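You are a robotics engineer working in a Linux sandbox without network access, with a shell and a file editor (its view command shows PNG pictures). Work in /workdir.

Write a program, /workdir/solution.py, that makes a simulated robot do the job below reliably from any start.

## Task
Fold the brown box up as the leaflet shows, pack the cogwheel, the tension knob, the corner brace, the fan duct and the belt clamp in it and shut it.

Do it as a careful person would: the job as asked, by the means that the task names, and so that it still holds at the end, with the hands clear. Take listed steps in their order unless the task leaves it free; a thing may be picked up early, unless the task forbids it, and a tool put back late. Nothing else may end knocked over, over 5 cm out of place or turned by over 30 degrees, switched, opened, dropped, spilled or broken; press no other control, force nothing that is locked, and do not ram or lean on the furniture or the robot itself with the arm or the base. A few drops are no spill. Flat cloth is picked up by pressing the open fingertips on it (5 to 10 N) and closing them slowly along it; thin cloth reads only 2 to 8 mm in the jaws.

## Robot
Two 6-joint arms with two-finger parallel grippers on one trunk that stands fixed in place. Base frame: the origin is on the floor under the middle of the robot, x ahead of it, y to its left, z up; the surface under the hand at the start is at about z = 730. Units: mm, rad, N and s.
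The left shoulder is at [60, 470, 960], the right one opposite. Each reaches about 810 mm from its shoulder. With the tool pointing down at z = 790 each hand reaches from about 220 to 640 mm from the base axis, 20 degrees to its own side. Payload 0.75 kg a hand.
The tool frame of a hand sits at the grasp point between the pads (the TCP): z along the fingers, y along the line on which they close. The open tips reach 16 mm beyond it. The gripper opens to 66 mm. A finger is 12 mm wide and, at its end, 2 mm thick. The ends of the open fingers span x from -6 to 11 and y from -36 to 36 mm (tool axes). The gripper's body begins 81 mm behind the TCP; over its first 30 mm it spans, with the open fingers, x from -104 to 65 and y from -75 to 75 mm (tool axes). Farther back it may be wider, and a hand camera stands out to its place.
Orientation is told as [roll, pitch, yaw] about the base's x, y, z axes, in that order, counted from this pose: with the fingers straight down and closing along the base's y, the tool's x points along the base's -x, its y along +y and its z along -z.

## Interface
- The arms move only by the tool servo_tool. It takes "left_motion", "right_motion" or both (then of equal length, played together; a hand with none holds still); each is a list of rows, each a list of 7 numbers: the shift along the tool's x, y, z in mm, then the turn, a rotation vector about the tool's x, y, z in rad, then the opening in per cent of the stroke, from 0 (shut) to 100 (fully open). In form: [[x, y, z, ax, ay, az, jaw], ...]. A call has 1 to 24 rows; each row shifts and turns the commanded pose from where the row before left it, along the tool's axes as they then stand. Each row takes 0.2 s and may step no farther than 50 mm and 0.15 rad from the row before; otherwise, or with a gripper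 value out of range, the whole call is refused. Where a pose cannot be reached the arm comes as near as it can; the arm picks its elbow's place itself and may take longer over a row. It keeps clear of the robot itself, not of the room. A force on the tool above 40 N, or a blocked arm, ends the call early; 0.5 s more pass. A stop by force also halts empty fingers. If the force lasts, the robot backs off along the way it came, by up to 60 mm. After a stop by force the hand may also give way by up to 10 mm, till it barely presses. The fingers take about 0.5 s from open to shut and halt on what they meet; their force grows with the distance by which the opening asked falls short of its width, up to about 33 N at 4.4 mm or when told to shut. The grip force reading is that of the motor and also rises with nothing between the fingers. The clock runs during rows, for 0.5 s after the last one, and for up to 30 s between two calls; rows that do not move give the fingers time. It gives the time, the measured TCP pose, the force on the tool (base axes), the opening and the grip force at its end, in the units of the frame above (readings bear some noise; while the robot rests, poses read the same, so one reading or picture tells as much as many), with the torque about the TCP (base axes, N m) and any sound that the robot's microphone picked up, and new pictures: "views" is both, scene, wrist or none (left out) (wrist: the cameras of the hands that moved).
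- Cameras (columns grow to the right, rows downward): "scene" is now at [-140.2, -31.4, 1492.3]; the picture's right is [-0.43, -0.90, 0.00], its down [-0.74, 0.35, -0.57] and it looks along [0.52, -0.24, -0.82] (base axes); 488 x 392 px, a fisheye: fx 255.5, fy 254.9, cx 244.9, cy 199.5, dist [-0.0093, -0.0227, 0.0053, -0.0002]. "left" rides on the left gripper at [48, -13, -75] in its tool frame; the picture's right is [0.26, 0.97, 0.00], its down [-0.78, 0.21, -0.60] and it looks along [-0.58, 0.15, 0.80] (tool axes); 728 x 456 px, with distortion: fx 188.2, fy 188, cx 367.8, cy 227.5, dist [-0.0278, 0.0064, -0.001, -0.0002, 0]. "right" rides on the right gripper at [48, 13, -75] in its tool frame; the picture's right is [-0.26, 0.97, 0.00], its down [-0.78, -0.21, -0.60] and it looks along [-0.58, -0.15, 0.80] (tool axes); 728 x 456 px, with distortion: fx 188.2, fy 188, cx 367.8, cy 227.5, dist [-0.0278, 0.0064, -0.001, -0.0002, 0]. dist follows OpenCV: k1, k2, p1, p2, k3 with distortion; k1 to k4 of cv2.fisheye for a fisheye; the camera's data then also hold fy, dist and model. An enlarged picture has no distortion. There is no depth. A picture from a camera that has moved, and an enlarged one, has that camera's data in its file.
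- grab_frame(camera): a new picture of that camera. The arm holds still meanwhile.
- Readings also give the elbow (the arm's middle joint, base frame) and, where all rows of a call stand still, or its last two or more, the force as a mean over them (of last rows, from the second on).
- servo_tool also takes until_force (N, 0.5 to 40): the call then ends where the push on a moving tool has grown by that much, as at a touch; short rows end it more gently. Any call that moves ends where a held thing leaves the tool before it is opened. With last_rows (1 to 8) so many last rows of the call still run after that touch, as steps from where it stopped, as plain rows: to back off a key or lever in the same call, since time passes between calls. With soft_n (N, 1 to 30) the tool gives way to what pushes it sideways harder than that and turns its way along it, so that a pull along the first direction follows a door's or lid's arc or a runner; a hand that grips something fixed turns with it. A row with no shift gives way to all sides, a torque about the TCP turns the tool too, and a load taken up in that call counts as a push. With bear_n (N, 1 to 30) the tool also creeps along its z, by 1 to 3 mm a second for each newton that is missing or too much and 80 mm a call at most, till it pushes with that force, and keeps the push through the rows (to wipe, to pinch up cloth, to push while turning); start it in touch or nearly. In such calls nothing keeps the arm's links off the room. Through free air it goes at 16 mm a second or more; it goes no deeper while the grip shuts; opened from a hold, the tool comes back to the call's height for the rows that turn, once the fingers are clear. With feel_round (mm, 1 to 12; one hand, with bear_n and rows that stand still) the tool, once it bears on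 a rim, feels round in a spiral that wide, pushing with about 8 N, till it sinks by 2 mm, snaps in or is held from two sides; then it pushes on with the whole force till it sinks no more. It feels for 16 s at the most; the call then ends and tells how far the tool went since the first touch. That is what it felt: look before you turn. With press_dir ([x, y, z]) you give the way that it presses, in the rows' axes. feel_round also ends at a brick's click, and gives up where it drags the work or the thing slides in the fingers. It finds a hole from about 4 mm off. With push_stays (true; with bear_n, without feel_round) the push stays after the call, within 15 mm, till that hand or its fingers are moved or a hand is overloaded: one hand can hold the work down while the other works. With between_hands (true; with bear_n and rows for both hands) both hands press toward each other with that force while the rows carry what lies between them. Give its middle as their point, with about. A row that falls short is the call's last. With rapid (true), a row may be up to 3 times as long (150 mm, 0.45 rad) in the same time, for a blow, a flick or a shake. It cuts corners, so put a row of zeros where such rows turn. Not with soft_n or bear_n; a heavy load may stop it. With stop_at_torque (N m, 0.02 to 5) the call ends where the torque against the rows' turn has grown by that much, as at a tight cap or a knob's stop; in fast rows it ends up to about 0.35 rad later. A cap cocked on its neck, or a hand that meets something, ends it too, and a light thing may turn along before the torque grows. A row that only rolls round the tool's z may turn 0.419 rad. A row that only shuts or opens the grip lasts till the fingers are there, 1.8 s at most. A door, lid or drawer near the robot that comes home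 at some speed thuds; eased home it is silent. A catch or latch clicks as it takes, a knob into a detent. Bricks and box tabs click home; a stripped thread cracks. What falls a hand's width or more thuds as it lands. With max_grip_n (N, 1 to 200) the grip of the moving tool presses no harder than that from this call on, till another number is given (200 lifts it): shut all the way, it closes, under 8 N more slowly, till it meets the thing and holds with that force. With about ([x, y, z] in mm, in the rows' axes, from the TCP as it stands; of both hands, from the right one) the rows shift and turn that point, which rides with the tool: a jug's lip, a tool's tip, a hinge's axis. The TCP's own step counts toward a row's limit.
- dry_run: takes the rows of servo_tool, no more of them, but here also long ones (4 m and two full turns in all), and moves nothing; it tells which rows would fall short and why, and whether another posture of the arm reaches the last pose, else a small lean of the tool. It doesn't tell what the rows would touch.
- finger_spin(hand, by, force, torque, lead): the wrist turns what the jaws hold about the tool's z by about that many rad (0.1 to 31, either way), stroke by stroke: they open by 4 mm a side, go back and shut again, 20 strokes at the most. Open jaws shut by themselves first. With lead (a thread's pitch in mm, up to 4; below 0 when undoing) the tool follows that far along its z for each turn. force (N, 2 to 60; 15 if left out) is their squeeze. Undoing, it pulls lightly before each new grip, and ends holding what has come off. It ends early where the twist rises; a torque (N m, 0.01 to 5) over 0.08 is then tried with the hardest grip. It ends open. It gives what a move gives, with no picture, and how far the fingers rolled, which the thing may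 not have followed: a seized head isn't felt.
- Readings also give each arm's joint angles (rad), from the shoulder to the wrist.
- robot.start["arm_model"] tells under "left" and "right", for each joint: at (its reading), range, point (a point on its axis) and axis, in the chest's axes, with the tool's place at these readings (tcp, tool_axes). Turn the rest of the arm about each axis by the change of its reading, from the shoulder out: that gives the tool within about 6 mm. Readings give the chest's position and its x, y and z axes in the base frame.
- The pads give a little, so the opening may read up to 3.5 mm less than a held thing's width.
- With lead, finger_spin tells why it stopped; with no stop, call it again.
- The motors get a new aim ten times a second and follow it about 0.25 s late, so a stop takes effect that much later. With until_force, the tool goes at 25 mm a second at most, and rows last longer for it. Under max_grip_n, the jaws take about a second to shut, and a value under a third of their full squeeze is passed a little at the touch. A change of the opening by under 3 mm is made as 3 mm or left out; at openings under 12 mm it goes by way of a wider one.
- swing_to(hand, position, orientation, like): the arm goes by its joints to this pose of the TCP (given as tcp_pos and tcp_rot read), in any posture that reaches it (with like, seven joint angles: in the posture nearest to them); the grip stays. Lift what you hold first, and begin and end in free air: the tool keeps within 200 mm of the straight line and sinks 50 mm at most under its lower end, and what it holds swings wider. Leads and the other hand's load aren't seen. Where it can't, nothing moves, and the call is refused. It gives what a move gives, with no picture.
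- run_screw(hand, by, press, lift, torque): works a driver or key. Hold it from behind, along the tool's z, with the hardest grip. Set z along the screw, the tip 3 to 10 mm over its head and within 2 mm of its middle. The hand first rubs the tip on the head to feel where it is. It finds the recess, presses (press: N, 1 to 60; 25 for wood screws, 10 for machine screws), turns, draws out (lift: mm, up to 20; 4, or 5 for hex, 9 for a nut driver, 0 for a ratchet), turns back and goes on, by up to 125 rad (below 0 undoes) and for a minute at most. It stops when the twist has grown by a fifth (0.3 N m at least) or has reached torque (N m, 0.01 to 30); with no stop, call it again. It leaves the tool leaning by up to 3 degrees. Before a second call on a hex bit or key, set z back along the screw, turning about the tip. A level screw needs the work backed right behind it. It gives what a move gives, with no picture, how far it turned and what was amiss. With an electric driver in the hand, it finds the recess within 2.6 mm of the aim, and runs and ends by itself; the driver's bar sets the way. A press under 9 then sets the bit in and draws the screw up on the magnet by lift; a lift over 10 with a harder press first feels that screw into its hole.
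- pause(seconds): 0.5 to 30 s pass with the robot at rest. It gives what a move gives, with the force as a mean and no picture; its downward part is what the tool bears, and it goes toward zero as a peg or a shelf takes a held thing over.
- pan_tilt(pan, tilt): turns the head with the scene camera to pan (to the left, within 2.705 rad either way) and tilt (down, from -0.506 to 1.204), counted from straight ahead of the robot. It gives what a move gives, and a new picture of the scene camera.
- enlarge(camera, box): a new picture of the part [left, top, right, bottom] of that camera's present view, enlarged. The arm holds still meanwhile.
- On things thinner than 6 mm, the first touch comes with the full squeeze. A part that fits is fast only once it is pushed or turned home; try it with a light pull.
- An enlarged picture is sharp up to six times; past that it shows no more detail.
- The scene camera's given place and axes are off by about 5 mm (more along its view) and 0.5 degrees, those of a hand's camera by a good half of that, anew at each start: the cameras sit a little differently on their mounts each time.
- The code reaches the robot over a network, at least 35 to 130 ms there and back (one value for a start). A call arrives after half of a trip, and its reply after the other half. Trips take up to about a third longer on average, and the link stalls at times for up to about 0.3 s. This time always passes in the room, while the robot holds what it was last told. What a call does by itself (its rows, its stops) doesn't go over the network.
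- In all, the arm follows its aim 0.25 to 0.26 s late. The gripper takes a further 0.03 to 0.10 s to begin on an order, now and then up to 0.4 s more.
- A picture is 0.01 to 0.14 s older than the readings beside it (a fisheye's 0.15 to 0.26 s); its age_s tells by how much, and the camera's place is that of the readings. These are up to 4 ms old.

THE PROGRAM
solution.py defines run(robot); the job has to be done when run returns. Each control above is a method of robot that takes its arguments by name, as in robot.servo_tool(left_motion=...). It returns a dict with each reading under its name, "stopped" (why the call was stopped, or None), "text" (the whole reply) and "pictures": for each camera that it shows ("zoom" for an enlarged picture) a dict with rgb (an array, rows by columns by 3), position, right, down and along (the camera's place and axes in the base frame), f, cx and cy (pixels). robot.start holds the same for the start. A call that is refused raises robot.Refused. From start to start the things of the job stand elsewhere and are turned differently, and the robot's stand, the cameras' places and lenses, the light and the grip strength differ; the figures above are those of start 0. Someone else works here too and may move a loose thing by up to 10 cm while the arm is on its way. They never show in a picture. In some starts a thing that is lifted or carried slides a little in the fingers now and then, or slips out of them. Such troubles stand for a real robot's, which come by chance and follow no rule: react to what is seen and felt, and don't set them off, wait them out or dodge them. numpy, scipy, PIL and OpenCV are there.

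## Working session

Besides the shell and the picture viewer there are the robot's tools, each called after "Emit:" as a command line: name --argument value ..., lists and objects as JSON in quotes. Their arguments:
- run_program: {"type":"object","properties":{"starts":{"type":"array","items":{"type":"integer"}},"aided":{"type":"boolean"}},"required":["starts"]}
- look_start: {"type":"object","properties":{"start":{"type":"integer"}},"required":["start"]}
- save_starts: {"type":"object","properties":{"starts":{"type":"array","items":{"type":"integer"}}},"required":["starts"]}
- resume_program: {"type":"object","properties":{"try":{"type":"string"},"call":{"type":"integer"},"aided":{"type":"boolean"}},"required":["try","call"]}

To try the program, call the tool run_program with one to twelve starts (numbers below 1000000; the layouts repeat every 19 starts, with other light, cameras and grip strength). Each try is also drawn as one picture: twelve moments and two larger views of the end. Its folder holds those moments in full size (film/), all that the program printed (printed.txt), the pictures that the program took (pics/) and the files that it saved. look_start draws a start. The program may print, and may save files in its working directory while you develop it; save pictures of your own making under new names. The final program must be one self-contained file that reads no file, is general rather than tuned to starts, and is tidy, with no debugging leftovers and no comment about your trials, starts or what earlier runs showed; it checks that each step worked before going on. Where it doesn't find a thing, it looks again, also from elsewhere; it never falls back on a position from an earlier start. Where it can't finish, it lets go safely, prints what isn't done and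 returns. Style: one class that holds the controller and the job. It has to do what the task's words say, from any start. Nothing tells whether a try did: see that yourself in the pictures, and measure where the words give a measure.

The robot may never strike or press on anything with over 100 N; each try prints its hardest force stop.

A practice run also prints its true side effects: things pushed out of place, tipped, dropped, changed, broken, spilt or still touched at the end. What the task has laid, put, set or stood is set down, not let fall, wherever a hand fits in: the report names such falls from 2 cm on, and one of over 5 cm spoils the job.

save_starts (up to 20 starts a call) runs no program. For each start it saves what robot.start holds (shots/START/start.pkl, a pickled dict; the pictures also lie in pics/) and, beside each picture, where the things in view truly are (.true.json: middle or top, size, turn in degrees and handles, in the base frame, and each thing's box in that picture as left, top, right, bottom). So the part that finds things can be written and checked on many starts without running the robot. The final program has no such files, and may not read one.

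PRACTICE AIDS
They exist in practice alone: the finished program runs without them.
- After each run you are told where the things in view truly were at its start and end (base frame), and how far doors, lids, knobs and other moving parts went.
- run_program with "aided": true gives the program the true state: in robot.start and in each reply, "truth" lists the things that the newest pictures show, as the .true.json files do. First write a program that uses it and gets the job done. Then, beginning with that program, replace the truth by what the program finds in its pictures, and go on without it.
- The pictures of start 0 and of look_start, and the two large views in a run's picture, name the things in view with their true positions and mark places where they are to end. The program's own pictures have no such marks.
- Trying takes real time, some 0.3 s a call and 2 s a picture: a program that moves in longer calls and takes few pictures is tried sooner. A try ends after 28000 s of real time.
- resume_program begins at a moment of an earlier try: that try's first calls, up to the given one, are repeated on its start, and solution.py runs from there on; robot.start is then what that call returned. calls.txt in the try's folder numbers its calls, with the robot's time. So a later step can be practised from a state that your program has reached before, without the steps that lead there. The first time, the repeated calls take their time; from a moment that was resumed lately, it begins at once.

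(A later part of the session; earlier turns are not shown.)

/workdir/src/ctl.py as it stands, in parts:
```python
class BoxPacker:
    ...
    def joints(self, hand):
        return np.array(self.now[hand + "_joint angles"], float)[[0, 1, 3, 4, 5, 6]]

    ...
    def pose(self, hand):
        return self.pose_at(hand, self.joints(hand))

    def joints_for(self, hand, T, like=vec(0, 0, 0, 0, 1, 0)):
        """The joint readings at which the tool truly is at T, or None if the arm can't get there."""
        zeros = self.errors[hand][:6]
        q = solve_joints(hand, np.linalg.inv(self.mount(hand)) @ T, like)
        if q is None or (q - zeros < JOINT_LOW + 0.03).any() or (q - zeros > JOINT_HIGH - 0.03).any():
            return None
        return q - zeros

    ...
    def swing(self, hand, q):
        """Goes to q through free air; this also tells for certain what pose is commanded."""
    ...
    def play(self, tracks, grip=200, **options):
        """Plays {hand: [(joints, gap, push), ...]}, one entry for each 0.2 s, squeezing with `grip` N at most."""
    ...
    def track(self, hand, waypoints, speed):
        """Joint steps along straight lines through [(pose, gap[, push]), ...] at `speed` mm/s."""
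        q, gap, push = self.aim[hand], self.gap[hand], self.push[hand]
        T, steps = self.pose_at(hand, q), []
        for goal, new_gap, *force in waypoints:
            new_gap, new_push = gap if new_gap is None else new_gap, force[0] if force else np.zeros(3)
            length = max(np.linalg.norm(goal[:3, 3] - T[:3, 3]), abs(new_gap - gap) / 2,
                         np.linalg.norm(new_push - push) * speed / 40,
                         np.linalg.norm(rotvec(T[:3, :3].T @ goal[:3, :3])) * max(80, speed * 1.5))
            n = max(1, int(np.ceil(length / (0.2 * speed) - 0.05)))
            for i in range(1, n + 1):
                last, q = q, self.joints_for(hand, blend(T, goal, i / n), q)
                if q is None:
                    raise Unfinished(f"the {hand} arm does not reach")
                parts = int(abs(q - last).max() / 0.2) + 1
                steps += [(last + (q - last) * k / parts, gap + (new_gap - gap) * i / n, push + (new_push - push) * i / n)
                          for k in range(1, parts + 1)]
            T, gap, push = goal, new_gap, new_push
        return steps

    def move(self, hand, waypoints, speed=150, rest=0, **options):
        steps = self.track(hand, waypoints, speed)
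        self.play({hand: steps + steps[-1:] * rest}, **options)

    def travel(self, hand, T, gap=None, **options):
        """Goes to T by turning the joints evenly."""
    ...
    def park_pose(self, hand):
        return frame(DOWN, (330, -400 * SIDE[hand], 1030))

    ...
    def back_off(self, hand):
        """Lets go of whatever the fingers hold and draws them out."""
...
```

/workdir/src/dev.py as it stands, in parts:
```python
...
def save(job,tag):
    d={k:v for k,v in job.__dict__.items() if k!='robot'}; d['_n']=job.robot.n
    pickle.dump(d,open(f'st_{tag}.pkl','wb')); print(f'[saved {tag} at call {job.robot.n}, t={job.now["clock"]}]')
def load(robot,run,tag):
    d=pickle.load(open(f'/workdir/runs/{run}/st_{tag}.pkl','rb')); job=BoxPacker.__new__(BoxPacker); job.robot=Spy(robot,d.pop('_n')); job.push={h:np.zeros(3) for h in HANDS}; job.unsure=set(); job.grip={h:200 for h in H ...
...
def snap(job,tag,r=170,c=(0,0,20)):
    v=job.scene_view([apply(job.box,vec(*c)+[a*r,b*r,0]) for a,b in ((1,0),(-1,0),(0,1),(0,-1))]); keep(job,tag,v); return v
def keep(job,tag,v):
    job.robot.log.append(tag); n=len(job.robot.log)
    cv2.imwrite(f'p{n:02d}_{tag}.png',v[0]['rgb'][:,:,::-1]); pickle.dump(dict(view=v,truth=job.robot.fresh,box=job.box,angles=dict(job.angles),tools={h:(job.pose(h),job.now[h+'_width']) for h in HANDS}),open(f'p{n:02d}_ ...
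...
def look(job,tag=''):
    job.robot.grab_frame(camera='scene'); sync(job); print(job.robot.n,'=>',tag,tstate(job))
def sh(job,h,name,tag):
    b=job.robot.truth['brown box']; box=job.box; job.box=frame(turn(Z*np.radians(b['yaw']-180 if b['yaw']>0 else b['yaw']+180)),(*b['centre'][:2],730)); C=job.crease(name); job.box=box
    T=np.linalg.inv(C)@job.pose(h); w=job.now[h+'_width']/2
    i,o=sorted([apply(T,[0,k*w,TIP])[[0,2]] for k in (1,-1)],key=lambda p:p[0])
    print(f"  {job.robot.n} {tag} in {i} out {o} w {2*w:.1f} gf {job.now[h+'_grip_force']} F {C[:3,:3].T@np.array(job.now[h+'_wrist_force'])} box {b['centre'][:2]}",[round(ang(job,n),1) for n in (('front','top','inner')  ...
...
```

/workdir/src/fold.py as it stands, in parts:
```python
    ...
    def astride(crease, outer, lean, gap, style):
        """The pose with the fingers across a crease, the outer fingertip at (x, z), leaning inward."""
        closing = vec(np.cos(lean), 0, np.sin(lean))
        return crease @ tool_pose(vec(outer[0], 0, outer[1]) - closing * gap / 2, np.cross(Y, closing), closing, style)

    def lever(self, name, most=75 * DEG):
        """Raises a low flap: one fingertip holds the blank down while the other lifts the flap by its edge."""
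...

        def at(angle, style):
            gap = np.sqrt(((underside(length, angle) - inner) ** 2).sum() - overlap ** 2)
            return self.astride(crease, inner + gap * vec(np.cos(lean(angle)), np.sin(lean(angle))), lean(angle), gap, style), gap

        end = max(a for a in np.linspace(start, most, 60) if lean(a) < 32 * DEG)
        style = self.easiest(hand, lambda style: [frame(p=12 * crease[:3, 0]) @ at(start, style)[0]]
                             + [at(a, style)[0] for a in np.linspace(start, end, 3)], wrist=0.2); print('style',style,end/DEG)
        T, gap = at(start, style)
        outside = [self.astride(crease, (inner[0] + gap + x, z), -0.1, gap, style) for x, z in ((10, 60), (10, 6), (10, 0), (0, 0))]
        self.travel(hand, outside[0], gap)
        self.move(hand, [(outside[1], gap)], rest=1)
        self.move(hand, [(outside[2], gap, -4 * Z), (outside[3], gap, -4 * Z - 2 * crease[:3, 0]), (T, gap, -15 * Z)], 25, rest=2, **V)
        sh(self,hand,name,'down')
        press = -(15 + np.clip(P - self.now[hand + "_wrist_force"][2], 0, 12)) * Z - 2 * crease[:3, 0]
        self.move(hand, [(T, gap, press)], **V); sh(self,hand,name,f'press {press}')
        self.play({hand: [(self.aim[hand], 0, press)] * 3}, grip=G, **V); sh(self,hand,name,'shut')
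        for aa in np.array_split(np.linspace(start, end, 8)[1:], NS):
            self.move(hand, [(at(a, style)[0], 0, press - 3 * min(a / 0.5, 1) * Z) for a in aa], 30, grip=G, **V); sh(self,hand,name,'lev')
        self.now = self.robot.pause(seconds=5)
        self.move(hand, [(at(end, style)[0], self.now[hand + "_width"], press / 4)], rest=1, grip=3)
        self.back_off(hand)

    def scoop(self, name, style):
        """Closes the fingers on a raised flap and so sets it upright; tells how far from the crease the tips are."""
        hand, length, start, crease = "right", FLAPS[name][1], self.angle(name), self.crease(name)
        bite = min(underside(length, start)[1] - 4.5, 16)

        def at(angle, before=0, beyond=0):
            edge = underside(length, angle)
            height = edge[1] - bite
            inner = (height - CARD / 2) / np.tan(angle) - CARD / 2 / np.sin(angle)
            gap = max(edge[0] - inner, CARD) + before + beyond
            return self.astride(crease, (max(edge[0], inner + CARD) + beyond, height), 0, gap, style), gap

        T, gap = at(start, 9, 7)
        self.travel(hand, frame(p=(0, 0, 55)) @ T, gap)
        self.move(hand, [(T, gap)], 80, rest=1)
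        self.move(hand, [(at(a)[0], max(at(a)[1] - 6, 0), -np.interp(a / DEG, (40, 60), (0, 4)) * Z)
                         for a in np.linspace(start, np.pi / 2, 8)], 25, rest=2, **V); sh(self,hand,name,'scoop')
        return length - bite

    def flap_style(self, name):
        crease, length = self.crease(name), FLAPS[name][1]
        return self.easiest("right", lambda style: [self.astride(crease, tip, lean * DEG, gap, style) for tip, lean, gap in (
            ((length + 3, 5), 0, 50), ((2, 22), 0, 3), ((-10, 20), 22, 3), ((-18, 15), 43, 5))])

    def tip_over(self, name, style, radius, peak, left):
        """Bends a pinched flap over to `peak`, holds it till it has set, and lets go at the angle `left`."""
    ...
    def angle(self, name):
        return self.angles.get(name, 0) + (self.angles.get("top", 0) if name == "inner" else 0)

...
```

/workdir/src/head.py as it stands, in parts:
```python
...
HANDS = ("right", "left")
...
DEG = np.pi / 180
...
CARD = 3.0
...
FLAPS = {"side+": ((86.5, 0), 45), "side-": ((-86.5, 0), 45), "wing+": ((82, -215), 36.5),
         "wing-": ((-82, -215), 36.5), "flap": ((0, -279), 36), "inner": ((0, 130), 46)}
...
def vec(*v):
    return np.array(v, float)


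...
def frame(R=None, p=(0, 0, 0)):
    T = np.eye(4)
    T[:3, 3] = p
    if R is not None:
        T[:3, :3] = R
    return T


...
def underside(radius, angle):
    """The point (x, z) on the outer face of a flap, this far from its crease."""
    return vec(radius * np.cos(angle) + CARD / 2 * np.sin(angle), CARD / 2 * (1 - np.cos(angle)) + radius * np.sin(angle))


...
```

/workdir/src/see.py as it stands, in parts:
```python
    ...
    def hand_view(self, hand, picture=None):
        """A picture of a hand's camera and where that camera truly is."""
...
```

```bash
cd /workdir && cat > src/x17.py <<'E'
def run(robot):
    job=load(robot,'045_start18','wing+'); job.robot.n=216; job.now=robot.start; h='right'; name='wing-'
    job.aim[h]=job.joints(h); job.swing(h,job.joints_for(h,job.park_pose(h))); look(job); job.grip={k:0 for k in HANDS}
    crease=job.crease(name); gap=56; style=(1,0)
    A=lambda x,z,l=-0.1: job.astride(crease,(x,z),l,gap,style)
    job.travel(h,A(47,60),gap)
    for l,push in ((-0.1,0),(-0.1,4),(0,4)):
        print(l,push)
        job.move(h,[(A(47,6,l),gap)],rest=1); sh(job,h,name,'above')
        try:
            for x,z in ((47,3),(47,0),(44,0),(41,0),(38,0)):
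                job.move(h,[(A(x,z,l),gap,-push*(z==0)*Z)],25,rest=1); sh(job,h,name,f'{x} {z}')
        except Stopped: pass
        keep(job,'w',job.hand_view(h))
        job.move(h,[(A(41,10,l),gap)],25,rest=1)
E
./mk.sh 900 head.py ctl.py see.py fold.py roll.py dev.py x17.py
```

```text
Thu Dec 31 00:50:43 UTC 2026
```

Emit:
resume_program --try "046_start18" --call 216 --aided true

```text
start 18: the program ran to its end; ended at 544 s after 27 calls; force stops 0; side effects: none; picture: runs/047_start18/film.png
truly, at the start (base frame, mm): brown box middle [404.0, -144.0, 731.0], turned 170.0 degrees; cogwheel middle [613.0, 172.0, 738.0], turned -156.0 degrees; brown box inside top [404.0, -146.0, 733.0], turned 170.0 degrees; tension knob middle [462.0, 131.0, 738.0], turned 95.0 degrees; corner brace middle [564.0, 105.0, 739.0], turned -170.0 degrees; fan duct middle [473.0, 245.0, 738.0], turned 7.0 degrees; belt clamp middle [398.0, 122.0, 738.0], turned 79.0 degrees; brown box right side middle [297.0, -125.0, 731.0], turned to -0.0 degrees (shut 90.0, open 0.0); top bearing middle [375.0, 360.0, 735.0], turned -90.0 degrees; bed spacer middle [440.0, 375.0, 738.0], turned -90.0 degrees; hand knob middle [315.0, 360.0, 739.0], turned -90.0 degrees; brown box right front ear middle [316.0, -20.0, 731.0], turned to -0.0 degrees (shut 90.0, open 0.0); brown box front wall middle [423.0, -42.0, 731.0], turned to -0.0 degrees (shut 90.0, open 0.0); brown box right back ear middle [278.0, -227.0, 731.0], turned to 0.0 degrees (shut 90.0, open 0.0); brown box wall top middle [427.0, -16.0, 731.0], turned to -0.0 degrees (shut 90.0, open 0.0); brown box back wall middle [386.0, -247.0, 731.0], turned to -0.0 degrees (shut 90.0, open 0.0)
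truly, at the end (base frame, mm): brown box middle [394.0, -159.0, 732.0], turned 179.0 degrees; cogwheel middle [613.0, 172.0, 738.0], turned -156.0 degrees; brown box inside top [394.0, -160.0, 733.0], turned 179.0 degrees; tension knob middle [462.0, 131.0, 738.0], turned 95.0 degrees; corner brace middle [564.0, 105.0, 739.0], turned -170.0 degrees; fan duct middle [473.0, 245.0, 738.0], turned 7.0 degrees; belt clamp middle [398.0, 122.0, 738.0], turned 79.0 degrees; brown box right lid wing middle [293.0, -364.0, 732.0], turned to 0.4 degrees (shut 90.0, open 0.0); brown box lid middle [392.0, -362.0, 731.0], turned to 0.0 degrees (shut 90.0, open 0.0); brown box lid flap middle [392.0, -456.0, 732.0], turned to 0.5 degrees (shut 90.0, open 0.0); brown box right back ear middle [332.0, -239.0, 754.0], turned to 84.1 degrees (shut 90.0, open 0.0); brown box back wall middle [393.0, -263.0, 732.0], turned to -0.0 degrees (shut 90.0, open 0.0); brown box left lid wing middle [475.0, -366.0, 749.0], turned to 88.7 degrees (shut 90.0, open 0.0); brown box left back ear middle [455.0, -239.0, 754.0], turned to 86.3 degrees (shut 90.0, open 0.0); brown box right side middle [307.0, -158.0, 754.0], turned to 89.4 degrees (shut 90.0, open 0.0); brown box left side middle [481.0, -159.0, 754.0], turned to 89.4 degrees (shut 90.0, open 0.0)
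truly, parts that move: brown box right side turns from 90 (shut) to 0 (open) degrees: -0 at the start, -0 to 89.4 on the way, 89.4 at the end; brown box right front ear turns from 90 (shut) to 0 (open) degrees: -0 at the start, -0 to -0 on the way, -0 at the end; brown box front wall turns from 90 (shut) to 0 (open) degrees: -0 at the start, -0 to 89.6 on the way, 89.3 at the end; brown box right back ear turns from 90 (shut) to 0 (open) degrees: 0 at the start, 0 to 84.1 on the way, 84.1 at the end; brown box wall top turns from 90 (shut) to 0 (open) degrees: -0 at the start, -0 to 90.1 on the way, 88.9 at the end; brown box back wall turns from 90 (shut) to 0 (open) degrees: -0 at the start, -0 to 0.2 on the way, -0 at the end; brown box left lid wing turns from 90 (shut) to 0 (open) degrees: 88.8 at the start, 88.7 to 88.8 on the way, 88.7 at the end; brown box lid turns from 90 (shut) to 0 (open) degrees: -0.2 at the start, -0.2 to 0 on the way, 0 at the end
218 =>  box [390.0, -159.0, 732.0] -1.0 tilt 0 | wing+=89
-0.1 0
  220 above in [-7.5 11.3] out [47.8  5.8] w 55.5 gf 0.1 F [-2.5 -0.1  5.9] box [390.0, -159.0] [0.4]
  221 47 3 in [-8.3  8.1] out [47.   2.5] w 55.5 gf 0.0 F [-2.3 -0.7  3.6] box [390.0, -159.0] [0.4]
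  222 47 0 in [-8.3  6.8] out [47.3  1.1] w 55.9 gf 0.6 F [ 2.1 -0.4 15.8] box [390.0, -159.0] [0.4]
  223 44 0 in [-9.6  6.8] out [47.2  1.3] w 57.0 gf 3.6 F [16.4  1.9 20.1] box [390.0, -159.0] [0.4]
  224 41 0 in [-10.3   6.1] out [47.6  0.9] w 58.1 gf 5.3 F [20.6 -1.7 25.2] box [390.0, -159.0] [0.4]
  225 38 0 in [-11.    5.8] out [47.3  0.9] w 58.5 gf 7.1 F [24.1 -0.1 25.8] box [390.0, -159.0] [0.4]
-0.1 4
  228 above in [-8.9 12.1] out [46.3  6.3] w 55.5 gf 0.1 F [-1.  -0.1  3.3] box [390.0, -159.0] [0.4]
  229 47 3 in [-8.3  8.9] out [46.9  3.2] w 55.5 gf 0.1 F [-2.6  0.2  5.1] box [390.0, -159.0] [0.4]
  230 47 0 in [-8.6  6.9] out [47.   1.1] w 55.9 gf 0.8 F [-1.4 -3.1 14.4] box [390.0, -159.0] [0.4]
  231 44 0 in [-9.4  6.6] out [46.6  1.2] w 56.2 gf 1.7 F [11.6  0.9 12.4] box [390.0, -159.0] [0.4]
  232 41 0 in [-10.9   6.1] out [45.5  0.9] w 56.6 gf 2.2 F [12.4  1.8 10.4] box [390.0, -159.0] [0.4]
  233 38 0 in [-12.3   6. ] out [44.5  1.1] w 57.0 gf 3.5 F [16.4  0.5 13.2] box [390.0, -159.0] [0.4]
0 4
  236 above in [-10.4   6.4] out [45.1  6. ] w 55.5 gf 0.1 F [7.2 2.9 3.6] box [390.0, -159.0] [0.4]
  237 47 3 in [-9.9  3.9] out [45.2  4. ] w 55.1 gf 0.1 F [7.6 3.2 8.6] box [390.0, -159.0] [0.4]
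  238 47 0 in [-10.6   4. ] out [43.8  3.4] w 54.4 gf 0.1 F [ 5.6  2.4 19.9] box [391.0, -159.0] [0.4]
  239 44 0 in [-10.4   4.2] out [43.6  3.8] w 54.0 gf 0.1 F [15.1  4.4 20.6] box [391.0, -159.0] [0.4]
  240 41 0 in [-10.1   4.2] out [43.5  3.9] w 53.6 gf 0.2 F [16.6  4.6 22.9] box [392.0, -159.0] [0.4]
  241 38 0 in [-10.4   3.9] out [43.2  3.6] w 53.6 gf 0.1 F [17.4  2.9 21.5] box [394.0, -158.0] [0.4]
```

```bash
cd /workdir
python3 - <<'E'
s=open('src/fold.py').read()
a=s.index("        T, gap = at(start, style)\n"); b=s.index("        self.now = self.robot.pause(seconds=5)")
s=s[:a]+'''        gap = at(start, style)[1]

        def outside(x, z):
            return self.astride(crease, (inner[0] + gap + x, z), -0.1, gap, style), gap

        self.travel(hand, *outside(9, 60))
        self.move(hand, [outside(9, 6)], rest=1)
        self.move(hand, [outside(9, -0.5)], 20, rest=1)
        crease = frame(p=(0, 0, np.clip(self.pose(hand)[2, 3] - outside(9, 0)[0][2, 3], -1, 3))) @ crease; print('dz',crease[2,3]-730)
        self.move(hand, [outside(9, 0.8), outside(0, 0.6) + (-2 * crease[:3, 0],)], 25, rest=1); sh(self,hand,name,'slid')
        self.move(hand, [at(start, style) + (-17 * Z,)], 25, rest=2, **V)
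        sh(self,hand,name,'down')
        press = -(17 + np.clip(P - self.now[hand + "_wrist_force"][2], 0, 10)) * Z - 2 * crease[:3, 0]
        self.move(hand, [at(start, style) + (press,)], **V); sh(self,hand,name,f'press {press}')
        self.play({hand: [(self.aim[hand], 0, press)] * 3}, grip=G, **V); sh(self,hand,name,'shut')
        for aa in np.array_split(np.linspace(start, end, 8)[1:], NS):
            self.move(hand, [(at(a, style)[0], 0, press) for a in aa], 30, grip=G, **V); sh(self,hand,name,'lev')
'''+s[b:]
s=s.replace("""(at(a)[0], max(at(a)[1] - 6, 0), -np.interp""","""(at(a)[0], (at(a)[1] - 6) * (at(a)[1] > 19), -np.interp""")
open('src/fold.py','w').write(s)
s=open('src/ctl.py').read()
s=s.replace("""gap + (new_gap - gap) * i / n, push""","""new_gap and gap + (new_gap - gap) * i / n, push""")
open('src/ctl.py','w').write(s)
E
grep -n "new_gap" src/ctl.py
cat > src/x16.py <<'E'
NS=1; G=13; P=22
def run(robot):
    job=load(robot,'045_start18','wing+'); job.robot.n=216; job.now=robot.start; h='right'
    job.aim[h]=job.joints(h); job.swing(h,job.joints_for(h,job.park_pose(h))); look(job); job.grip={k:0 for k in HANDS}
    for n,peak in (('wing-',150),('flap',156)):
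        for k in range(4):
            try: job.lever(n)
            except Stopped: sh(job,h,n,'stop'); job.back_off(h)
            look(job,'lever')
            if job.angle(n)>27*DEG: break
        style=job.flap_style(n); print(n,style)
        r=job.scoop(n,style); look(job,'scoop'); job.tip_over(n,style,r,peak*DEG,95*DEG); look(job,'set'); snap(job,n,r=200,c=(0,-120,20)); save(job,n)
E
./mk.sh 900 head.py ctl.py see.py fold.py roll.py dev.py x16.py
```

```text
105:        for goal, new_gap, *force in waypoints:
106:            new_gap, new_push = gap if new_gap is None else new_gap, force[0] if force else np.zeros(3)
107:            length = max(np.linalg.norm(goal[:3, 3] - T[:3, 3]), abs(new_gap - gap) / 2,
116:                steps += [(last + (q - last) * k / parts, new_gap and gap + (new_gap - gap) * i / n, push + (new_push - push) * i / n)
118:            T, gap, push = goal, new_gap, new_push
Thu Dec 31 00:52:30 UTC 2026
```

Emit:
resume_program --try "046_start18" --call 216 --aided true

```text
start 18: the program crashed; ended at 610 s after 48 calls; force stops 1, the hardest at 48 N; side effects: none; picture: runs/048_start18/film.png
truly, at the start (base frame, mm): brown box middle [404.0, -144.0, 731.0], turned 170.0 degrees; cogwheel middle [613.0, 172.0, 738.0], turned -156.0 degrees; brown box inside top [404.0, -146.0, 733.0], turned 170.0 degrees; tension knob middle [462.0, 131.0, 738.0], turned 95.0 degrees; corner brace middle [564.0, 105.0, 739.0], turned -170.0 degrees; fan duct middle [473.0, 245.0, 738.0], turned 7.0 degrees; belt clamp middle [398.0, 122.0, 738.0], turned 79.0 degrees; brown box right side middle [297.0, -125.0, 731.0], turned to -0.0 degrees (shut 90.0, open 0.0); top bearing middle [375.0, 360.0, 735.0],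 turned -90.0 degrees; bed spacer middle [440.0, 375.0, 738.0], turned -90.0 degrees; hand knob middle [315.0, 360.0, 739.0], turned -90.0 degrees; brown box right front ear middle [316.0, -20.0, 731.0], turned to -0.0 degrees (shut 90.0, open 0.0); brown box front wall middle [423.0, -42.0, 731.0], turned to -0.0 degrees (shut 90.0, open 0.0); brown box right back ear middle [278.0, -227.0, 731.0], turned to 0.0 degrees (shut 90.0, open 0.0); brown box wall top middle [427.0, -16.0, 731.0], turned to -0.0 degrees (shut 90.0, open 0.0); brown box back wall middle [386.0, -247.0, 731.0], turned to -0.0 degrees (shut 90.0, open 0.0)
truly, at the end (base frame, mm): brown box middle [387.0, -165.0, 732.0], turned -177.0 degrees; cogwheel middle [613.0, 172.0, 738.0], turned -156.0 degrees; brown box inside top [387.0, -167.0, 733.0], turned -177.0 degrees; tension knob middle [462.0, 131.0, 738.0], turned 95.0 degrees; corner brace middle [564.0, 105.0, 739.0], turned -170.0 degrees; fan duct middle [473.0, 245.0, 738.0], turned 7.0 degrees; belt clamp middle [398.0, 122.0, 738.0], turned 79.0 degrees; brown box right lid wing middle [299.0, -376.0, 732.0], turned to 0.1 degrees (shut 90.0, open 0.0); brown box lid middle [398.0, -368.0, 731.0], turned to 0.0 degrees (shut 90.0, open 0.0); brown box lid flap middle [403.0, -462.0, 732.0], turned to 0.5 degrees (shut 90.0, open 0.0); brown box right back ear middle [330.0, -249.0, 754.0], turned to 84.1 degrees (shut 90.0, open 0.0); brown box back wall middle [393.0, -269.0, 732.0], turned to -0.0 degrees (shut 90.0, open 0.0); brown box left lid wing middle [480.0, -367.0, 749.0], turned to 88.7 degrees (shut 90.0, open 0.0); brown box left back ear middle [453.0, -242.0, 754.0], turned to 86.3 degrees (shut 90.0, open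 0.0); brown box right side middle [300.0, -170.0, 754.0], turned to 89.4 degrees (shut 90.0, open 0.0); brown box left side middle [474.0, -160.0, 754.0], turned to 89.4 degrees (shut 90.0, open 0.0)
truly, parts that move: brown box right side turns from 90 (shut) to 0 (open) degrees: -0 at the start, -0 to 89.4 on the way, 89.4 at the end; brown box right front ear turns from 90 (shut) to 0 (open) degrees: -0 at the start, -0 to -0 on the way, -0 at the end; brown box front wall turns from 90 (shut) to 0 (open) degrees: -0 at the start, -0 to -0 on the way, -0 at the end; brown box right back ear turns from 90 (shut) to 0 (open) degrees: 0 at the start, 0 to 84.1 on the way, 84.1 at the end; brown box wall top turns from 90 (shut) to 0 (open) degrees: -0 at the start, -0 to -0 on the way, -0 at the end; brown box back wall turns from 90 (shut) to 0 (open) degrees: -0 at the start, -0 to -0 on the way, -0 at the end; brown box right lid wing turns from 90 (shut) to 0 (open) degrees: 0.4 at the start, -0.2 to 0.5 on the way, 0.1 at the end; brown box lid turns from 90 (shut) to 0 (open) degrees: 0 at the start, 0 to 0 on the way, 0 at the end
-161.0] [-0.1]
   !! 237 servo_tool stopped in row 1 (right hand): the force on the tool passed its limit at 48 N (the readings are from after the stop); the commanded pose is now the measured one
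  237 stop in [-8.6  5.6] out [34.6  3.7] w 43.3 gf 1.3 F [ 3.4 -1.1  9.5] box [389.0, -161.0] [-0.2]
239 => lever box [388.0, -161.0, 732.0] 1.0 tilt 0 | back ear-=84 wing+=89 back ear+=86 side-=89
style (1, 0.0) 52.05762711864407
dz 1.3015003615819296
  244 slid in [-17.7  10. ] out [38.5  3.6] w 56.6 gf 0.0 F [7.6 1.5 4.1] box [391.0, -163.0] [-0.2]
  245 down in [-9.4  4.1] out [47.1  1.1] w 56.6 gf 0.2 F [ 5.3  1.9 11. ] box [391.0, -163.0] [0.0]
  246 press [  2.   0. -27.] in [-9.9  3.9] out [46.2  1.1] w 56.2 gf 0.1 F [ 6.1 -1.  22.1] box [391.0, -163.0] [0.1]
  247 shut in [-9.4  4. ] out [37.5  1.2] w 47.0 gf 13.6 F [ 0.9  0.3 23.4] box [390.0, -163.0] [0.0]
  248 lev in [-2.4  5.4] out [-2.4  5.4] w 0.0 gf 18.0 F [9.  1.8 3.1] box [387.0, -164.0] [0.1]
252 => lever box [387.0, -164.0, 732.0] 2.0 tilt 0 | back ear-=84 wing+=89 back ear+=86 side-=89
style (1, 0.0) 52.14915254237289
dz 0.9833339570178623
  256 slid in [-17.2   9.6] out [38.3  2.9] w 55.9 gf 0.2 F [8.1 1.5 3.4] box [390.0, -164.0] [0.0]
  257 down in [-9.4  4.1] out [45.6  1.1] w 55.1 gf 0.1 F [ 5.2  1.4 13. ] box [390.0, -164.0] [0.0]
  258 press [  2.    0.1 -26. ] in [-9.5  4.1] out [45.5  1.1] w 55.1 gf 0.0 F [ 6.8 -0.5 20.8] box [390.0, -164.0] [0.0]
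  259 shut in [-8.6  3.6] out [37.9  1. ] w 46.6 gf 13.5 F [ 1.4 -0.3 22.7] box [389.0, -164.0] [0.2]
  260 lev in [-2.5  6.4] out [-2.5  6.4] w 0.0 gf 17.9 F [10.4  1.1  3.2] box [387.0, -165.0] [0.1]
264 => lever box [387.0, -165.0, 732.0] 3.0 tilt 0 | back ear-=84 wing+=89 back ear+=86
wing- (1, 0.17453292519943295)
Traceback (most recent call last):
  File "solution.py", line 851, in run
    r=job.scoop(n,style); look(job,'scoop'); job.tip_over(n,style,r,peak*DEG,95*DEG); look(job,'set'); snap(job,n,r=200,c=(0,-120,20)); save(job,n)
  File "solution.py", line 645, in scoop
    self.travel(hand, frame(p=(0, 0, 55)) @ T, gap)
    ~~~~~~~~~~~^^^^^^^^^^^^^^^^^^^^^^^^^^^^^^^^^^^^
  File "solution.py", line 355, in travel
    raise Unfinished(f"the {hand} arm does not reach")
<run_path>.Unfinished: the right arm does not reach
```

```bash
cd /workdir
python3 - <<'E'
s=open('src/fold.py').read()
s=s.replace("""        self.move(hand, [outside(9, 0.8), outside(0, 0.6) + (-2 * crease[:3, 0],)], 25, rest=1); sh(self,hand,name,'slid')
        self.move(hand, [at(start, style) + (-17 * Z,)], 25, rest=2, **V)
""","""        self.move(hand, [outside(9, 0.6), outside(0, 0.3)], 25, rest=1); sh(self,hand,name,'slid')
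        T = frame(p=-0.5 * Z) @ at(start, style)[0]
        self.move(hand, [(T, gap), (T, gap), (T, gap, -5 * Z), (T, gap, -17 * Z)], 25, rest=2, **V)
""")
open('src/fold.py','w').write(s)
E
./mk.sh 900 head.py ctl.py see.py fold.py roll.py dev.py x16.py
```

```text
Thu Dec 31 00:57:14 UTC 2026
```

Emit:
resume_program --try "046_start18" --call 216 --aided true

```text
start 18: the program crashed; ended at 627 s after 50 calls; force stops 0; side effects: none; picture: runs/049_start18/film.png
truly, at the start (base frame, mm): brown box middle [404.0, -144.0, 731.0], turned 170.0 degrees; cogwheel middle [613.0, 172.0, 738.0], turned -156.0 degrees; brown box inside top [404.0, -146.0, 733.0], turned 170.0 degrees; tension knob middle [462.0, 131.0, 738.0], turned 95.0 degrees; corner brace middle [564.0, 105.0, 739.0], turned -170.0 degrees; fan duct middle [473.0, 245.0, 738.0], turned 7.0 degrees; belt clamp middle [398.0, 122.0, 738.0], turned 79.0 degrees; brown box right side middle [297.0, -125.0, 731.0], turned to -0.0 degrees (shut 90.0, open 0.0); top bearing middle [375.0, 360.0, 735.0], turned -90.0 degrees; bed spacer middle [440.0, 375.0, 738.0], turned -90.0 degrees; hand knob middle [315.0, 360.0, 739.0], turned -90.0 degrees; brown box right front ear middle [316.0, -20.0, 731.0], turned to -0.0 degrees (shut 90.0, open 0.0); brown box front wall middle [423.0, -42.0, 731.0], turned to -0.0 degrees (shut 90.0, open 0.0); brown box right back ear middle [278.0, -227.0, 731.0], turned to 0.0 degrees (shut 90.0, open 0.0); brown box wall top middle [427.0, -16.0, 731.0], turned to -0.0 degrees (shut 90.0, open 0.0); brown box back wall middle [386.0, -247.0, 731.0], turned to -0.0 degrees (shut 90.0, open 0.0)
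truly, at the end (base frame, mm): brown box middle [380.0, -162.0, 732.0], turned 179.0 degrees; cogwheel middle [613.0, 172.0, 738.0], turned -156.0 degrees; brown box inside top [380.0, -164.0, 733.0], turned 179.0 degrees; tension knob middle [462.0, 131.0, 738.0], turned 95.0 degrees; corner brace middle [564.0, 105.0, 739.0], turned -170.0 degrees; fan duct middle [473.0, 245.0, 738.0], turned 7.0 degrees; belt clamp middle [398.0, 122.0, 738.0], turned 79.0 degrees; brown box right lid wing middle [277.0, -367.0, 732.0], turned to 0.1 degrees (shut 90.0, open 0.0); brown box lid middle [377.0, -366.0, 731.0], turned to 0.0 degrees (shut 90.0, open 0.0); brown box lid flap middle [375.0, -460.0, 732.0], turned to 0.5 degrees (shut 90.0, open 0.0); brown box right back ear middle [317.0, -242.0, 754.0], turned to 84.1 degrees (shut 90.0, open 0.0); brown box back wall middle [378.0, -267.0, 732.0], turned to -0.0 degrees (shut 90.0, open 0.0); brown box left lid wing middle [459.0, -370.0, 749.0], turned to 88.6 degrees (shut 90.0, open 0.0); brown box right side middle [293.0, -161.0, 754.0], turned to 89.4 degrees (shut 90.0, open 0.0); brown box left side middle [466.0, -164.0, 754.0], turned to 89.4 degrees (shut 90.0, open 0.0); hand knob middle [315.0, 360.0, 739.0], turned -90.0 degrees
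truly, parts that move: brown box right side turns from 90 (shut) to 0 (open) degrees: -0 at the start, -0 to 89.4 on the way, 89.4 at the end; brown box right front ear turns from 90 (shut) to 0 (open) degrees: -0 at the start, -0 to -0 on the way, -0 at the end; brown box front wall turns from 90 (shut) to 0 (open) degrees: -0 at the start, -0 to -0 on the way, -0 at the end; brown box right back ear turns from 90 (shut) to 0 (open) degrees: 0 at the start, 0 to 84.1 on the way, 84.1 at the end; brown box wall top turns from 90 (shut) to 0 (open) degrees: -0 at the start, -0 to -0 on the way, -0 at the end; brown box back wall turns from 90 (shut) to 0 (open) degrees: -0 at the start, -0 to -0 on the way, -0 at the end; brown box right lid wing turns from 90 (shut) to 0 (open) degrees: 0.4 at the start, 0 to 0.4 on the way, 0.1 at the end; brown box lid turns from 90 (shut) to 0 (open) degrees: 0 at the start, 0 to 0 on the way, 0 at the end
3   3.9] out [39.2  0.9] w 56.6 gf 0.8 F [ 1.9 -0.2 19.7] box [388.0, -160.0] [0.0]
  237 shut in [-16.5   3.9] out [37.5  1. ] w 54.0 gf 13.8 F [ 0.2  0.1 24. ] box [388.0, -160.0] [0.0]
  238 lev in [-9.4  5.8] out [-9.4  5.8] w 0.0 gf 18.0 F [9.6 1.9 3.6] box [384.0, -162.0] [0.1]
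242 => lever box [384.0, -162.0, 732.0] -1.0 tilt 0 | back ear-=84 wing+=89 back ear+=86 side-=89
style (1, 0.0) 52.14915254237289
dz 1.1159042025169583
  246 slid in [-18.2   7.1] out [37.4  1.5] w 55.9 gf 0.2 F [8.6 2.5 3.6] box [385.0, -161.0] [0.1]
  247 down in [-17.5   4. ] out [38.3  0.9] w 55.9 gf 0.1 F [-2.1  2.7 16. ] box [385.0, -161.0] [0.1]
  248 press [  2.  -0. -23.] in [-17.5   4. ] out [38.3  0.9] w 55.9 gf 0.1 F [-0.1  2.8 18.2] box [385.0, -161.0] [0.1]
  249 shut in [-16.5   3.9] out [37.  1.] w 53.6 gf 11.6 F [ 1.6  0.7 19.5] box [385.0, -161.0] [0.0]
  250 lev in [-7.6  8.9] out [-7.6  8.9] w 0.0 gf 18.4 F [8.7 1.6 4.2] box [382.0, -162.0] [0.1]
254 => lever box [382.0, -162.0, 732.0] -1.0 tilt 0 | back ear-=84 wing+=89 back ear+=86 side-=89
style (1, 0.0) 52.14915254237289
dz 1.1320386855639981
  258 slid in [-18.    7.4] out [37.6  1.5] w 55.9 gf 0.3 F [8.  2.7 4. ] box [383.0, -161.0] [0.0]
  259 down in [-17.9   4.3] out [37.1  1.2] w 55.1 gf 0.1 F [-3.5  0.2  6.9] box [383.0, -161.0] [0.0]
  260 press [  2.  -0. -27.] in [-18.1   4.3] out [36.9  1.1] w 55.1 gf 0.0 F [ 0.2 -0.9 16.2] box [383.0, -161.0] [0.0]
  261 shut in [-16.3   4. ] out [36.9  1. ] w 53.3 gf 11.4 F [-0.7 -2.5 21.3] box [383.0, -161.0] [0.1]
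  262 lev in [-7.9  6.2] out [-7.9  6.2] w 0.0 gf 2.4 F [8.8 2.  3.5] box [380.0, -162.0] [0.1]
266 => lever box [380.0, -162.0, 732.0] -1.0 tilt 0 | back ear-=84 wing+=89 back ear+=86 side-=89
wing- (1, 0.17453292519943295)
Traceback (most recent call last):
  File "solution.py", line 852, in run
    r=job.scoop(n,style); look(job,'scoop'); job.tip_over(n,style,r,peak*DEG,95*DEG); look(job,'set'); snap(job,n,r=200,c=(0,-120,20)); save(job,n)
  File "solution.py", line 646, in scoop
    self.travel(hand, frame(p=(0, 0, 55)) @ T, gap)
    ~~~~~~~~~~~^^^^^^^^^^^^^^^^^^^^^^^^^^^^^^^^^^^^
  File "solution.py", line 355, in travel
    raise Unfinished(f"the {hand} arm does not reach")
<run_path>.Unfinished: the right arm does not reach
```

```bash
cd /workdir && ./pr | head -30 | cut -c1-200
```

```text
218 =>  box [390.0, -159.0, 732.0] -1.0 tilt 0 | wing+=89
style (1, 0.0) 53.505084745762716
dz 1.2991823359159298
  222 slid in [-19.1   8.1] out [37.2  2.2] w 56.6 gf 0.1 F [8.1 2.7 4.1] box [390.0, -159.0] [0.4]
  223 down in [-17.8   4.2] out [38.3  1.1] w 56.2 gf 0.0 F [-4.4 -0.1 12. ] box [391.0, -159.0] [0.4]
  224 press [  2.  -0. -27.] in [-17.5   4.2] out [38.3  1.1] w 55.9 gf 0.1 F [-3.  -1.8 17. ] box [391.0, -159.0] [0.4]
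  225 shut in [-16.8   3.7] out [36.7  0.9] w 53.6 gf 13.0 F [-0.5 -0.4 19.5] box [390.0, -159.0] [0.4]
  226 lev in [-10.1   5.5] out [-10.1   5.5] w 0.0 gf 17.3 F [9.  2.6 3.2] box [387.0, -160.0] [0.0]
230 => lever box [387.0, -160.0, 732.0] -1.0 tilt 0 | back ear-=84 wing+=89 back ear+=86 side-=89
style (1, 0.0) 52.11864406779661
dz 1.3319770188787743
  234 slid in [-17.6   7.6] out [38.   1.9] w 55.9 gf 0.3 F [7.3 3.  3.2] box [388.0, -160.0] [0.0]
  235 down in [-17.4   4.5] out [38.7  1.4] w 56.2 gf 1.3 F [-1.8  0.2 10.6] box [388.0, -160.0] [0.0]
  236 press [  2.  -0. -27.] in [-17.3   3.9] out [39.2  0.9] w 56.6 gf 0.8 F [ 1.9 -0.2 19.7] box [388.0, -160.0] [0.0]
  237 shut in [-16.5   3.9] out [37.5  1. ] w 54.0 gf 13.8 F [ 0.2  0.1 24. ] box [388.0, -160.0] [0.0]
  238 lev in [-9.4  5.8] out [-9.4  5.8] w 0.0 gf 18.0 F [9.6 1.9 3.6] box [384.0, -162.0] [0.1]
242 => lever box [384.0, -162.0, 732.0] -1.0 tilt 0 | back ear-=84 wing+=89 back ear+=86 side-=89
style (1, 0.0) 52.14915254237289
dz 1.1159042025169583
  246 slid in [-18.2   7.1] out [37.4  1.5] w 55.9 gf 0.2 F [8.6 2.5 3.6] box [385.0, -161.0] [0.1]
  247 down in [-17.5   4. ] out [38.3  0.9] w 55.9 gf 0.1 F [-2.1  2.7 16. ] box [385.0, -161.0] [0.1]
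  248 press [  2.  -0. -23.] in [-17.5   4. ] out [38.3  0.9] w 55.9 gf 0.1 F [-0.1  2.8 18.2] box [385.0, -161.0] [0.1]
  249 shut in [-16.5   3.9] out [37.  1.] w 53.6 gf 11.6 F [ 1.6  0.7 19.5] box [385.0, -161.0] [0.0]
  250 lev in [-7.6  8.9] out [-7.6  8.9] w 0.0 gf 18.4 F [8.7 1.6 4.2] box [382.0, -162.0] [0.1]
254 => lever box [382.0, -162.0, 732.0] -1.0 tilt 0 | back ear-=84 wing+=89 back ear+=86 side-=89
style (1, 0.0) 52.14915254237289
dz 1.1320386855639981
  258 slid in [-18.    7.4] out [37.6  1.5] w 55.9 gf 0.3 F [8.  2.7 4. ] box [383.0, -161.0] [0.0]
  259 down in [-17.9   4.3] out [37.1  1.2] w 55.1 gf 0.1 F [-3.5  0.2  6.9] box [383.0, -161.0] [0.0]
  260 press [  2.  -0. -27.] in [-18.1   4.3] out [36.9  1.1] w 55.1 gf 0.0 F [ 0.2 -0.9 16.2] box [383.0, -161.0] [0.0]
```

```bash
cd /workdir && cat > src/x17.py <<'E'
def trial(self,name,style,P,G,IN,bias=0):
        hand, length, start = "right", FLAPS[name][1], 0
        crease = self.crease(name) @ frame(p=(-3, 0, 0))
        inner = vec(-min(60 - length, 20), CARD)
        def at(angle):
            reach = underside(length, angle) - inner
            lean = np.arctan2(reach[1], reach[0])+bias
            gap = np.hypot(*reach)
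            return self.astride(crease, inner + gap * vec(np.cos(lean), np.sin(lean)), lean, gap, style), gap
        gap=at(0)[1]
        def outside(x, z):
            return self.astride(crease, (inner[0] + gap + x, z), -0.1, gap, style), gap
        self.travel(hand, *outside(9, 60))
        self.move(hand, [outside(9, 6)], rest=1)
        self.move(hand, [outside(9, -0.5)], 20, rest=1)
        crease = frame(p=(0, 0, np.clip(self.pose(hand)[2, 3] - outside(9, 0)[0][2, 3], -1, 3))) @ crease
        self.move(hand, [outside(9, 0.6), outside(0, 0.3)], 25, rest=1)
        T = frame(p=-0.5 * Z) @ at(0)[0]; press=-P*Z-IN*crease[:3,0]
        print('---',name,P,G,IN,bias/DEG)
        try:
            self.move(hand, [(T, gap), (T, gap), (T, gap, press/4), (T, gap, press)], 25, rest=2); sh(self,hand,name,'down')
            self.play({hand: [(self.aim[hand], 0, press)] * 3}, grip=G); sh(self,hand,name,'shut')
            for a in (2,4,7,10,14):
                self.move(hand, [(at(a*DEG)[0], 0, press)], 30, grip=G,rest=1,**V); sh(self,hand,name,f'a {a}')
                if self.now[hand+'_width']<30: break
            self.move(hand, [(at(0)[0], self.now[hand + "_width"]+8, press / 4)], rest=1, grip=3)
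        except Stopped as e: pass
        self.back_off(hand); look(self)
def run(robot):
    job=load(robot,'045_start18','wing+'); job.robot.n=216; job.now=robot.start; h='right'
    job.aim[h]=job.joints(h); job.swing(h,job.joints_for(h,job.park_pose(h))); look(job); job.grip={k:0 for k in HANDS}
    for P,G,IN,b in ((25,13,2,0),(25,13,10,0),(18,13,8,0),(25,13,2,2)):
        trial(job,'wing-',(1,0),P,G,IN,b*DEG)
E
./mk.sh 900 head.py ctl.py see.py fold.py roll.py dev.py x17.py
```

```text
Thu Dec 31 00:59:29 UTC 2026
```

Emit:
resume_program --try "046_start18" --call 216 --aided true

```text
start 18: the program ran to its end; ended at 598 s after 48 calls; force stops 0; side effects: none; picture: runs/050_start18/film.png
truly, at the start (base frame, mm): brown box middle [404.0, -144.0, 731.0], turned 170.0 degrees; cogwheel middle [613.0, 172.0, 738.0], turned -156.0 degrees; brown box inside top [404.0, -146.0, 733.0], turned 170.0 degrees; tension knob middle [462.0, 131.0, 738.0], turned 95.0 degrees; corner brace middle [564.0, 105.0, 739.0], turned -170.0 degrees; fan duct middle [473.0, 245.0, 738.0], turned 7.0 degrees; belt clamp middle [398.0, 122.0, 738.0], turned 79.0 degrees; brown box right side middle [297.0, -125.0, 731.0], turned to -0.0 degrees (shut 90.0, open 0.0); top bearing middle [375.0, 360.0, 735.0], turned -90.0 degrees; bed spacer middle [440.0, 375.0, 738.0], turned -90.0 degrees; hand knob middle [315.0, 360.0, 739.0], turned -90.0 degrees; brown box right front ear middle [316.0, -20.0, 731.0], turned to -0.0 degrees (shut 90.0, open 0.0); brown box front wall middle [423.0, -42.0, 731.0], turned to -0.0 degrees (shut 90.0, open 0.0); brown box right back ear middle [278.0, -227.0, 731.0], turned to 0.0 degrees (shut 90.0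, open 0.0); brown box wall top middle [427.0, -16.0, 731.0], turned to -0.0 degrees (shut 90.0, open 0.0); brown box back wall middle [386.0, -247.0, 731.0], turned to -0.0 degrees (shut 90.0, open 0.0)
truly, at the end (base frame, mm): brown box middle [450.0, -161.0, 732.0], turned -177.0 degrees; cogwheel middle [613.0, 172.0, 738.0], turned -156.0 degrees; brown box inside top [450.0, -162.0, 733.0], turned -177.0 degrees; tension knob middle [462.0, 131.0, 738.0], turned 95.0 degrees; corner brace middle [564.0, 105.0, 739.0], turned -170.0 degrees; fan duct middle [473.0, 245.0, 738.0], turned 7.0 degrees; belt clamp middle [398.0, 122.0, 738.0], turned 79.0 degrees; brown box right lid wing middle [361.0, -371.0, 732.0], turned to 0.0 degrees (shut 90.0, open 0.0); brown box lid middle [460.0, -364.0, 731.0], turned to 0.0 degrees (shut 90.0, open 0.0); brown box lid flap middle [464.0, -458.0, 732.0], turned to 0.5 degrees (shut 90.0, open 0.0); brown box right back ear middle [393.0, -244.0, 754.0], turned to 84.1 degrees (shut 90.0, open 0.0); brown box back wall middle [455.0, -265.0, 732.0], turned to -0.0 degrees (shut 90.0, open 0.0); brown box left lid wing middle [542.0, -363.0, 749.0], turned to 88.6 degrees (shut 90.0, open 0.0); brown box left back ear middle [515.0, -237.0, 754.0], turned to 86.3 degrees (shut 90.0, open 0.0); brown box right side middle [364.0, -165.0, 754.0], turned to 89.4 degrees (shut 90.0, open 0.0); brown box left side middle [537.0, -156.0, 754.0], turned to 89.4 degrees (shut 90.0, open 0.0)
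truly, parts that move: brown box right side turns from 90 (shut) to 0 (open) degrees: -0 at the start, -0 to 89.4 on the way, 89.4 at the end; brown box right front ear turns from 90 (shut) to 0 (open) degrees: -0 at the start, -0 to -0 on the way, -0 at the end; brown box front wall turns from 90 (shut) to 0 (open) degrees: -0 at the start, -0 to -0 on the way, -0 at the end; brown box right back ear turns from 90 (shut) to 0 (open) degrees: 0 at the start, 0 to 84.1 on the way, 84.1 at the end; brown box wall top turns from 90 (shut) to 0 (open) degrees: -0 at the start, -0 to -0 on the way, -0 at the end; brown box back wall turns from 90 (shut) to 0 (open) degrees: -0 at the start, -0 to -0 on the way, -0 at the end; brown box right lid wing turns from 90 (shut) to 0 (open) degrees: 0.4 at the start, 0 to 12.1 on the way, 0 at the end; brown box lid turns from 90 (shut) to 0 (open) degrees: 0 at the start, 0 to 0 on the way, 0 at the end
218 =>  box [390.0, -159.0, 732.0] -1.0 tilt 0 | wing+=89
--- wing- 25 13 2 0.0
  223 down in [-18.1   4. ] out [37.7  0.9] w 55.9 gf 0.0 F [-2.7 -0.4 17.3] box [391.0, -159.0] [0.4]
  224 shut in [-17.6   3.8] out [36.3  1. ] w 54.0 gf 13.5 F [-2.1  0.  18.8] box [390.0, -159.0] [0.5]
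  225 a 2 in [-15.5   4.3] out [35.6  2.4] w 51.1 gf 13.5 F [ 3.1  0.3 15.5] box [390.0, -159.0] [2.2]
  226 a 4 in [-13.1   3.8] out [36.1  3.2] w 49.2 gf 13.4 F [ 8.   0.1 16.3] box [390.0, -159.0] [4.1]
  227 a 7 in [-13.4   4. ] out [35.8  5.2] w 49.2 gf 12.4 F [ 8.6  0.2 16. ] box [390.0, -159.0] [6.9]
  228 a 10 in [-13.6   4. ] out [35.5  6.5] w 49.2 gf 12.1 F [ 8.   1.2 15.1] box [390.0, -159.0] [9.0]
  229 a 14 in [-13.5   4.1] out [35.1  8.5] w 48.8 gf 12.2 F [10.4 -0.3 16. ] box [390.0, -159.0] [12.1]
232 =>  box [396.0, -159.0, 732.0] 1.0 tilt 0 | back ear-=84 wing+=89 back ear+=86 side-=89
--- wing- 25 13 10 0.0
  237 down in [-22.1   5.3] out [35.8  1.2] w 58.1 gf 2.9 F [ 8.7 -1.2 18.5] box [399.0, -157.0] [0.1]
  238 shut in [3.1 4. ] out [37.8  1.3] w 34.8 gf 12.7 F [ 7.7  0.5 12.1] box [411.0, -156.0] [0.1]
  239 a 2 in [7.7 4.1] out [38.7  2.1] w 31.1 gf 11.7 F [ 8.6  1.3 10.6] box [414.0, -156.0] [1.3]
  240 a 4 in [23.5  4.2] out [37.2  3.7] w 13.7 gf 7.0 F [13.   2.3 11.8] box [425.0, -158.0] [0.0]
243 =>  box [428.0, -159.0, 732.0] 2.0 tilt 0 | back ear-=84 wing+=89 side-=89 back ear+=86
--- wing- 18 13 8 0.0
  248 down in [-20.3   4.7] out [37.6  1. ] w 58.1 gf 3.4 F [ 9.4  2.  15.2] box [430.0, -158.0] [-0.0]
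  249 shut in [8.8 4.1] out [36.5  1.9] w 27.8 gf 11.5 F [ 5.1 -0.4 10.9] box [449.0, -158.0] [0.1]
  250 a 2 in [20.8  4.3] out [38.6  3.2] w 17.8 gf 11.0 F [ 9.2  0.9 10.3] box [454.0, -159.0] [-0.0]
253 =>  box [456.0, -159.0, 732.0] 3.0 tilt 0 | back ear-=84 wing+=89 side-=89
--- wing- 25 13 2 2.0
  258 down in [-16.5   3.9] out [40.5  2.6] w 57.0 gf 0.1 F [ 6.6  0.4 19.2] box [458.0, -158.0] [0.0]
  259 shut in [-16.7   4.1] out [37.7  2.7] w 54.4 gf 10.7 F [ 2.9 -1.  22.6] box [457.0, -158.0] [0.2]
  260 a 2 in [-16.8   4.6] out [37.6  4. ] w 54.4 gf 11.4 F [ 6.5 -0.1 19. ] box [457.0, -158.0] [1.3]
  261 a 4 in [-15.5   3.8] out [12.3  4.1] w 27.8 gf 2.4 F [ 1.9  0.7 14.7] box [451.0, -160.0] [0.2]
264 =>  box [450.0, -161.0, 732.0] 3.0 tilt 0 | back ear-=84 wing+=89 back ear+=86 side-=89
```

```bash
cd /workdir && ./pr | head -14 | cut -c1-200
```

```text
218 =>  box [390.0, -159.0, 732.0] -1.0 tilt 0 | wing+=89
--- wing- 25 13 2 0.0
  223 down in [-18.1   4. ] out [37.7  0.9] w 55.9 gf 0.0 F [-2.7 -0.4 17.3] box [391.0, -159.0] [0.4]
  224 shut in [-17.6   3.8] out [36.3  1. ] w 54.0 gf 13.5 F [-2.1  0.  18.8] box [390.0, -159.0] [0.5]
  225 a 2 in [-15.5   4.3] out [35.6  2.4] w 51.1 gf 13.5 F [ 3.1  0.3 15.5] box [390.0, -159.0] [2.2]
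  226 a 4 in [-13.1   3.8] out [36.1  3.2] w 49.2 gf 13.4 F [ 8.   0.1 16.3] box [390.0, -159.0] [4.1]
  227 a 7 in [-13.4   4. ] out [35.8  5.2] w 49.2 gf 12.4 F [ 8.6  0.2 16. ] box [390.0, -159.0] [6.9]
  228 a 10 in [-13.6   4. ] out [35.5  6.5] w 49.2 gf 12.1 F [ 8.   1.2 15.1] box [390.0, -159.0] [9.0]
  229 a 14 in [-13.5   4.1] out [35.1  8.5] w 48.8 gf 12.2 F [10.4 -0.3 16. ] box [390.0, -159.0] [12.1]
232 =>  box [396.0, -159.0, 732.0] 1.0 tilt 0 | back ear-=84 wing+=89 back ear+=86 side-=89
--- wing- 25 13 10 0.0
  237 down in [-22.1   5.3] out [35.8  1.2] w 58.1 gf 2.9 F [ 8.7 -1.2 18.5] box [399.0, -157.0] [0.1]
  238 shut in [3.1 4. ] out [37.8  1.3] w 34.8 gf 12.7 F [ 7.7  0.5 12.1] box [411.0, -156.0] [0.1]
  239 a 2 in [7.7 4.1] out [38.7  2.1] w 31.1 gf 11.7 F [ 8.6  1.3 10.6] box [414.0, -156.0] [1.3]
```

```bash
cd /workdir
python3 - <<'E'
s=open('src/fold.py').read()
s=s.replace("""        for aa in np.array_split(np.linspace(start, end, 8)[1:], NS):
            self.move(hand, [(at(a, style)[0], 0, press) for a in aa], 30, grip=G, **V); sh(self,hand,name,'lev')
""","""        self.move(hand, [(at(start + (end - start) * s ** 2.2, style)[0], 0, press) for s in np.linspace(0.1, 1, 24)], 40, grip=G, **V); sh(self,hand,name,'lev')
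""")
open('src/fold.py','w').write(s)
E
./mk.sh 900 head.py ctl.py see.py fold.py roll.py dev.py x16.py
```

```text
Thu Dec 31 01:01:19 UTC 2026
```

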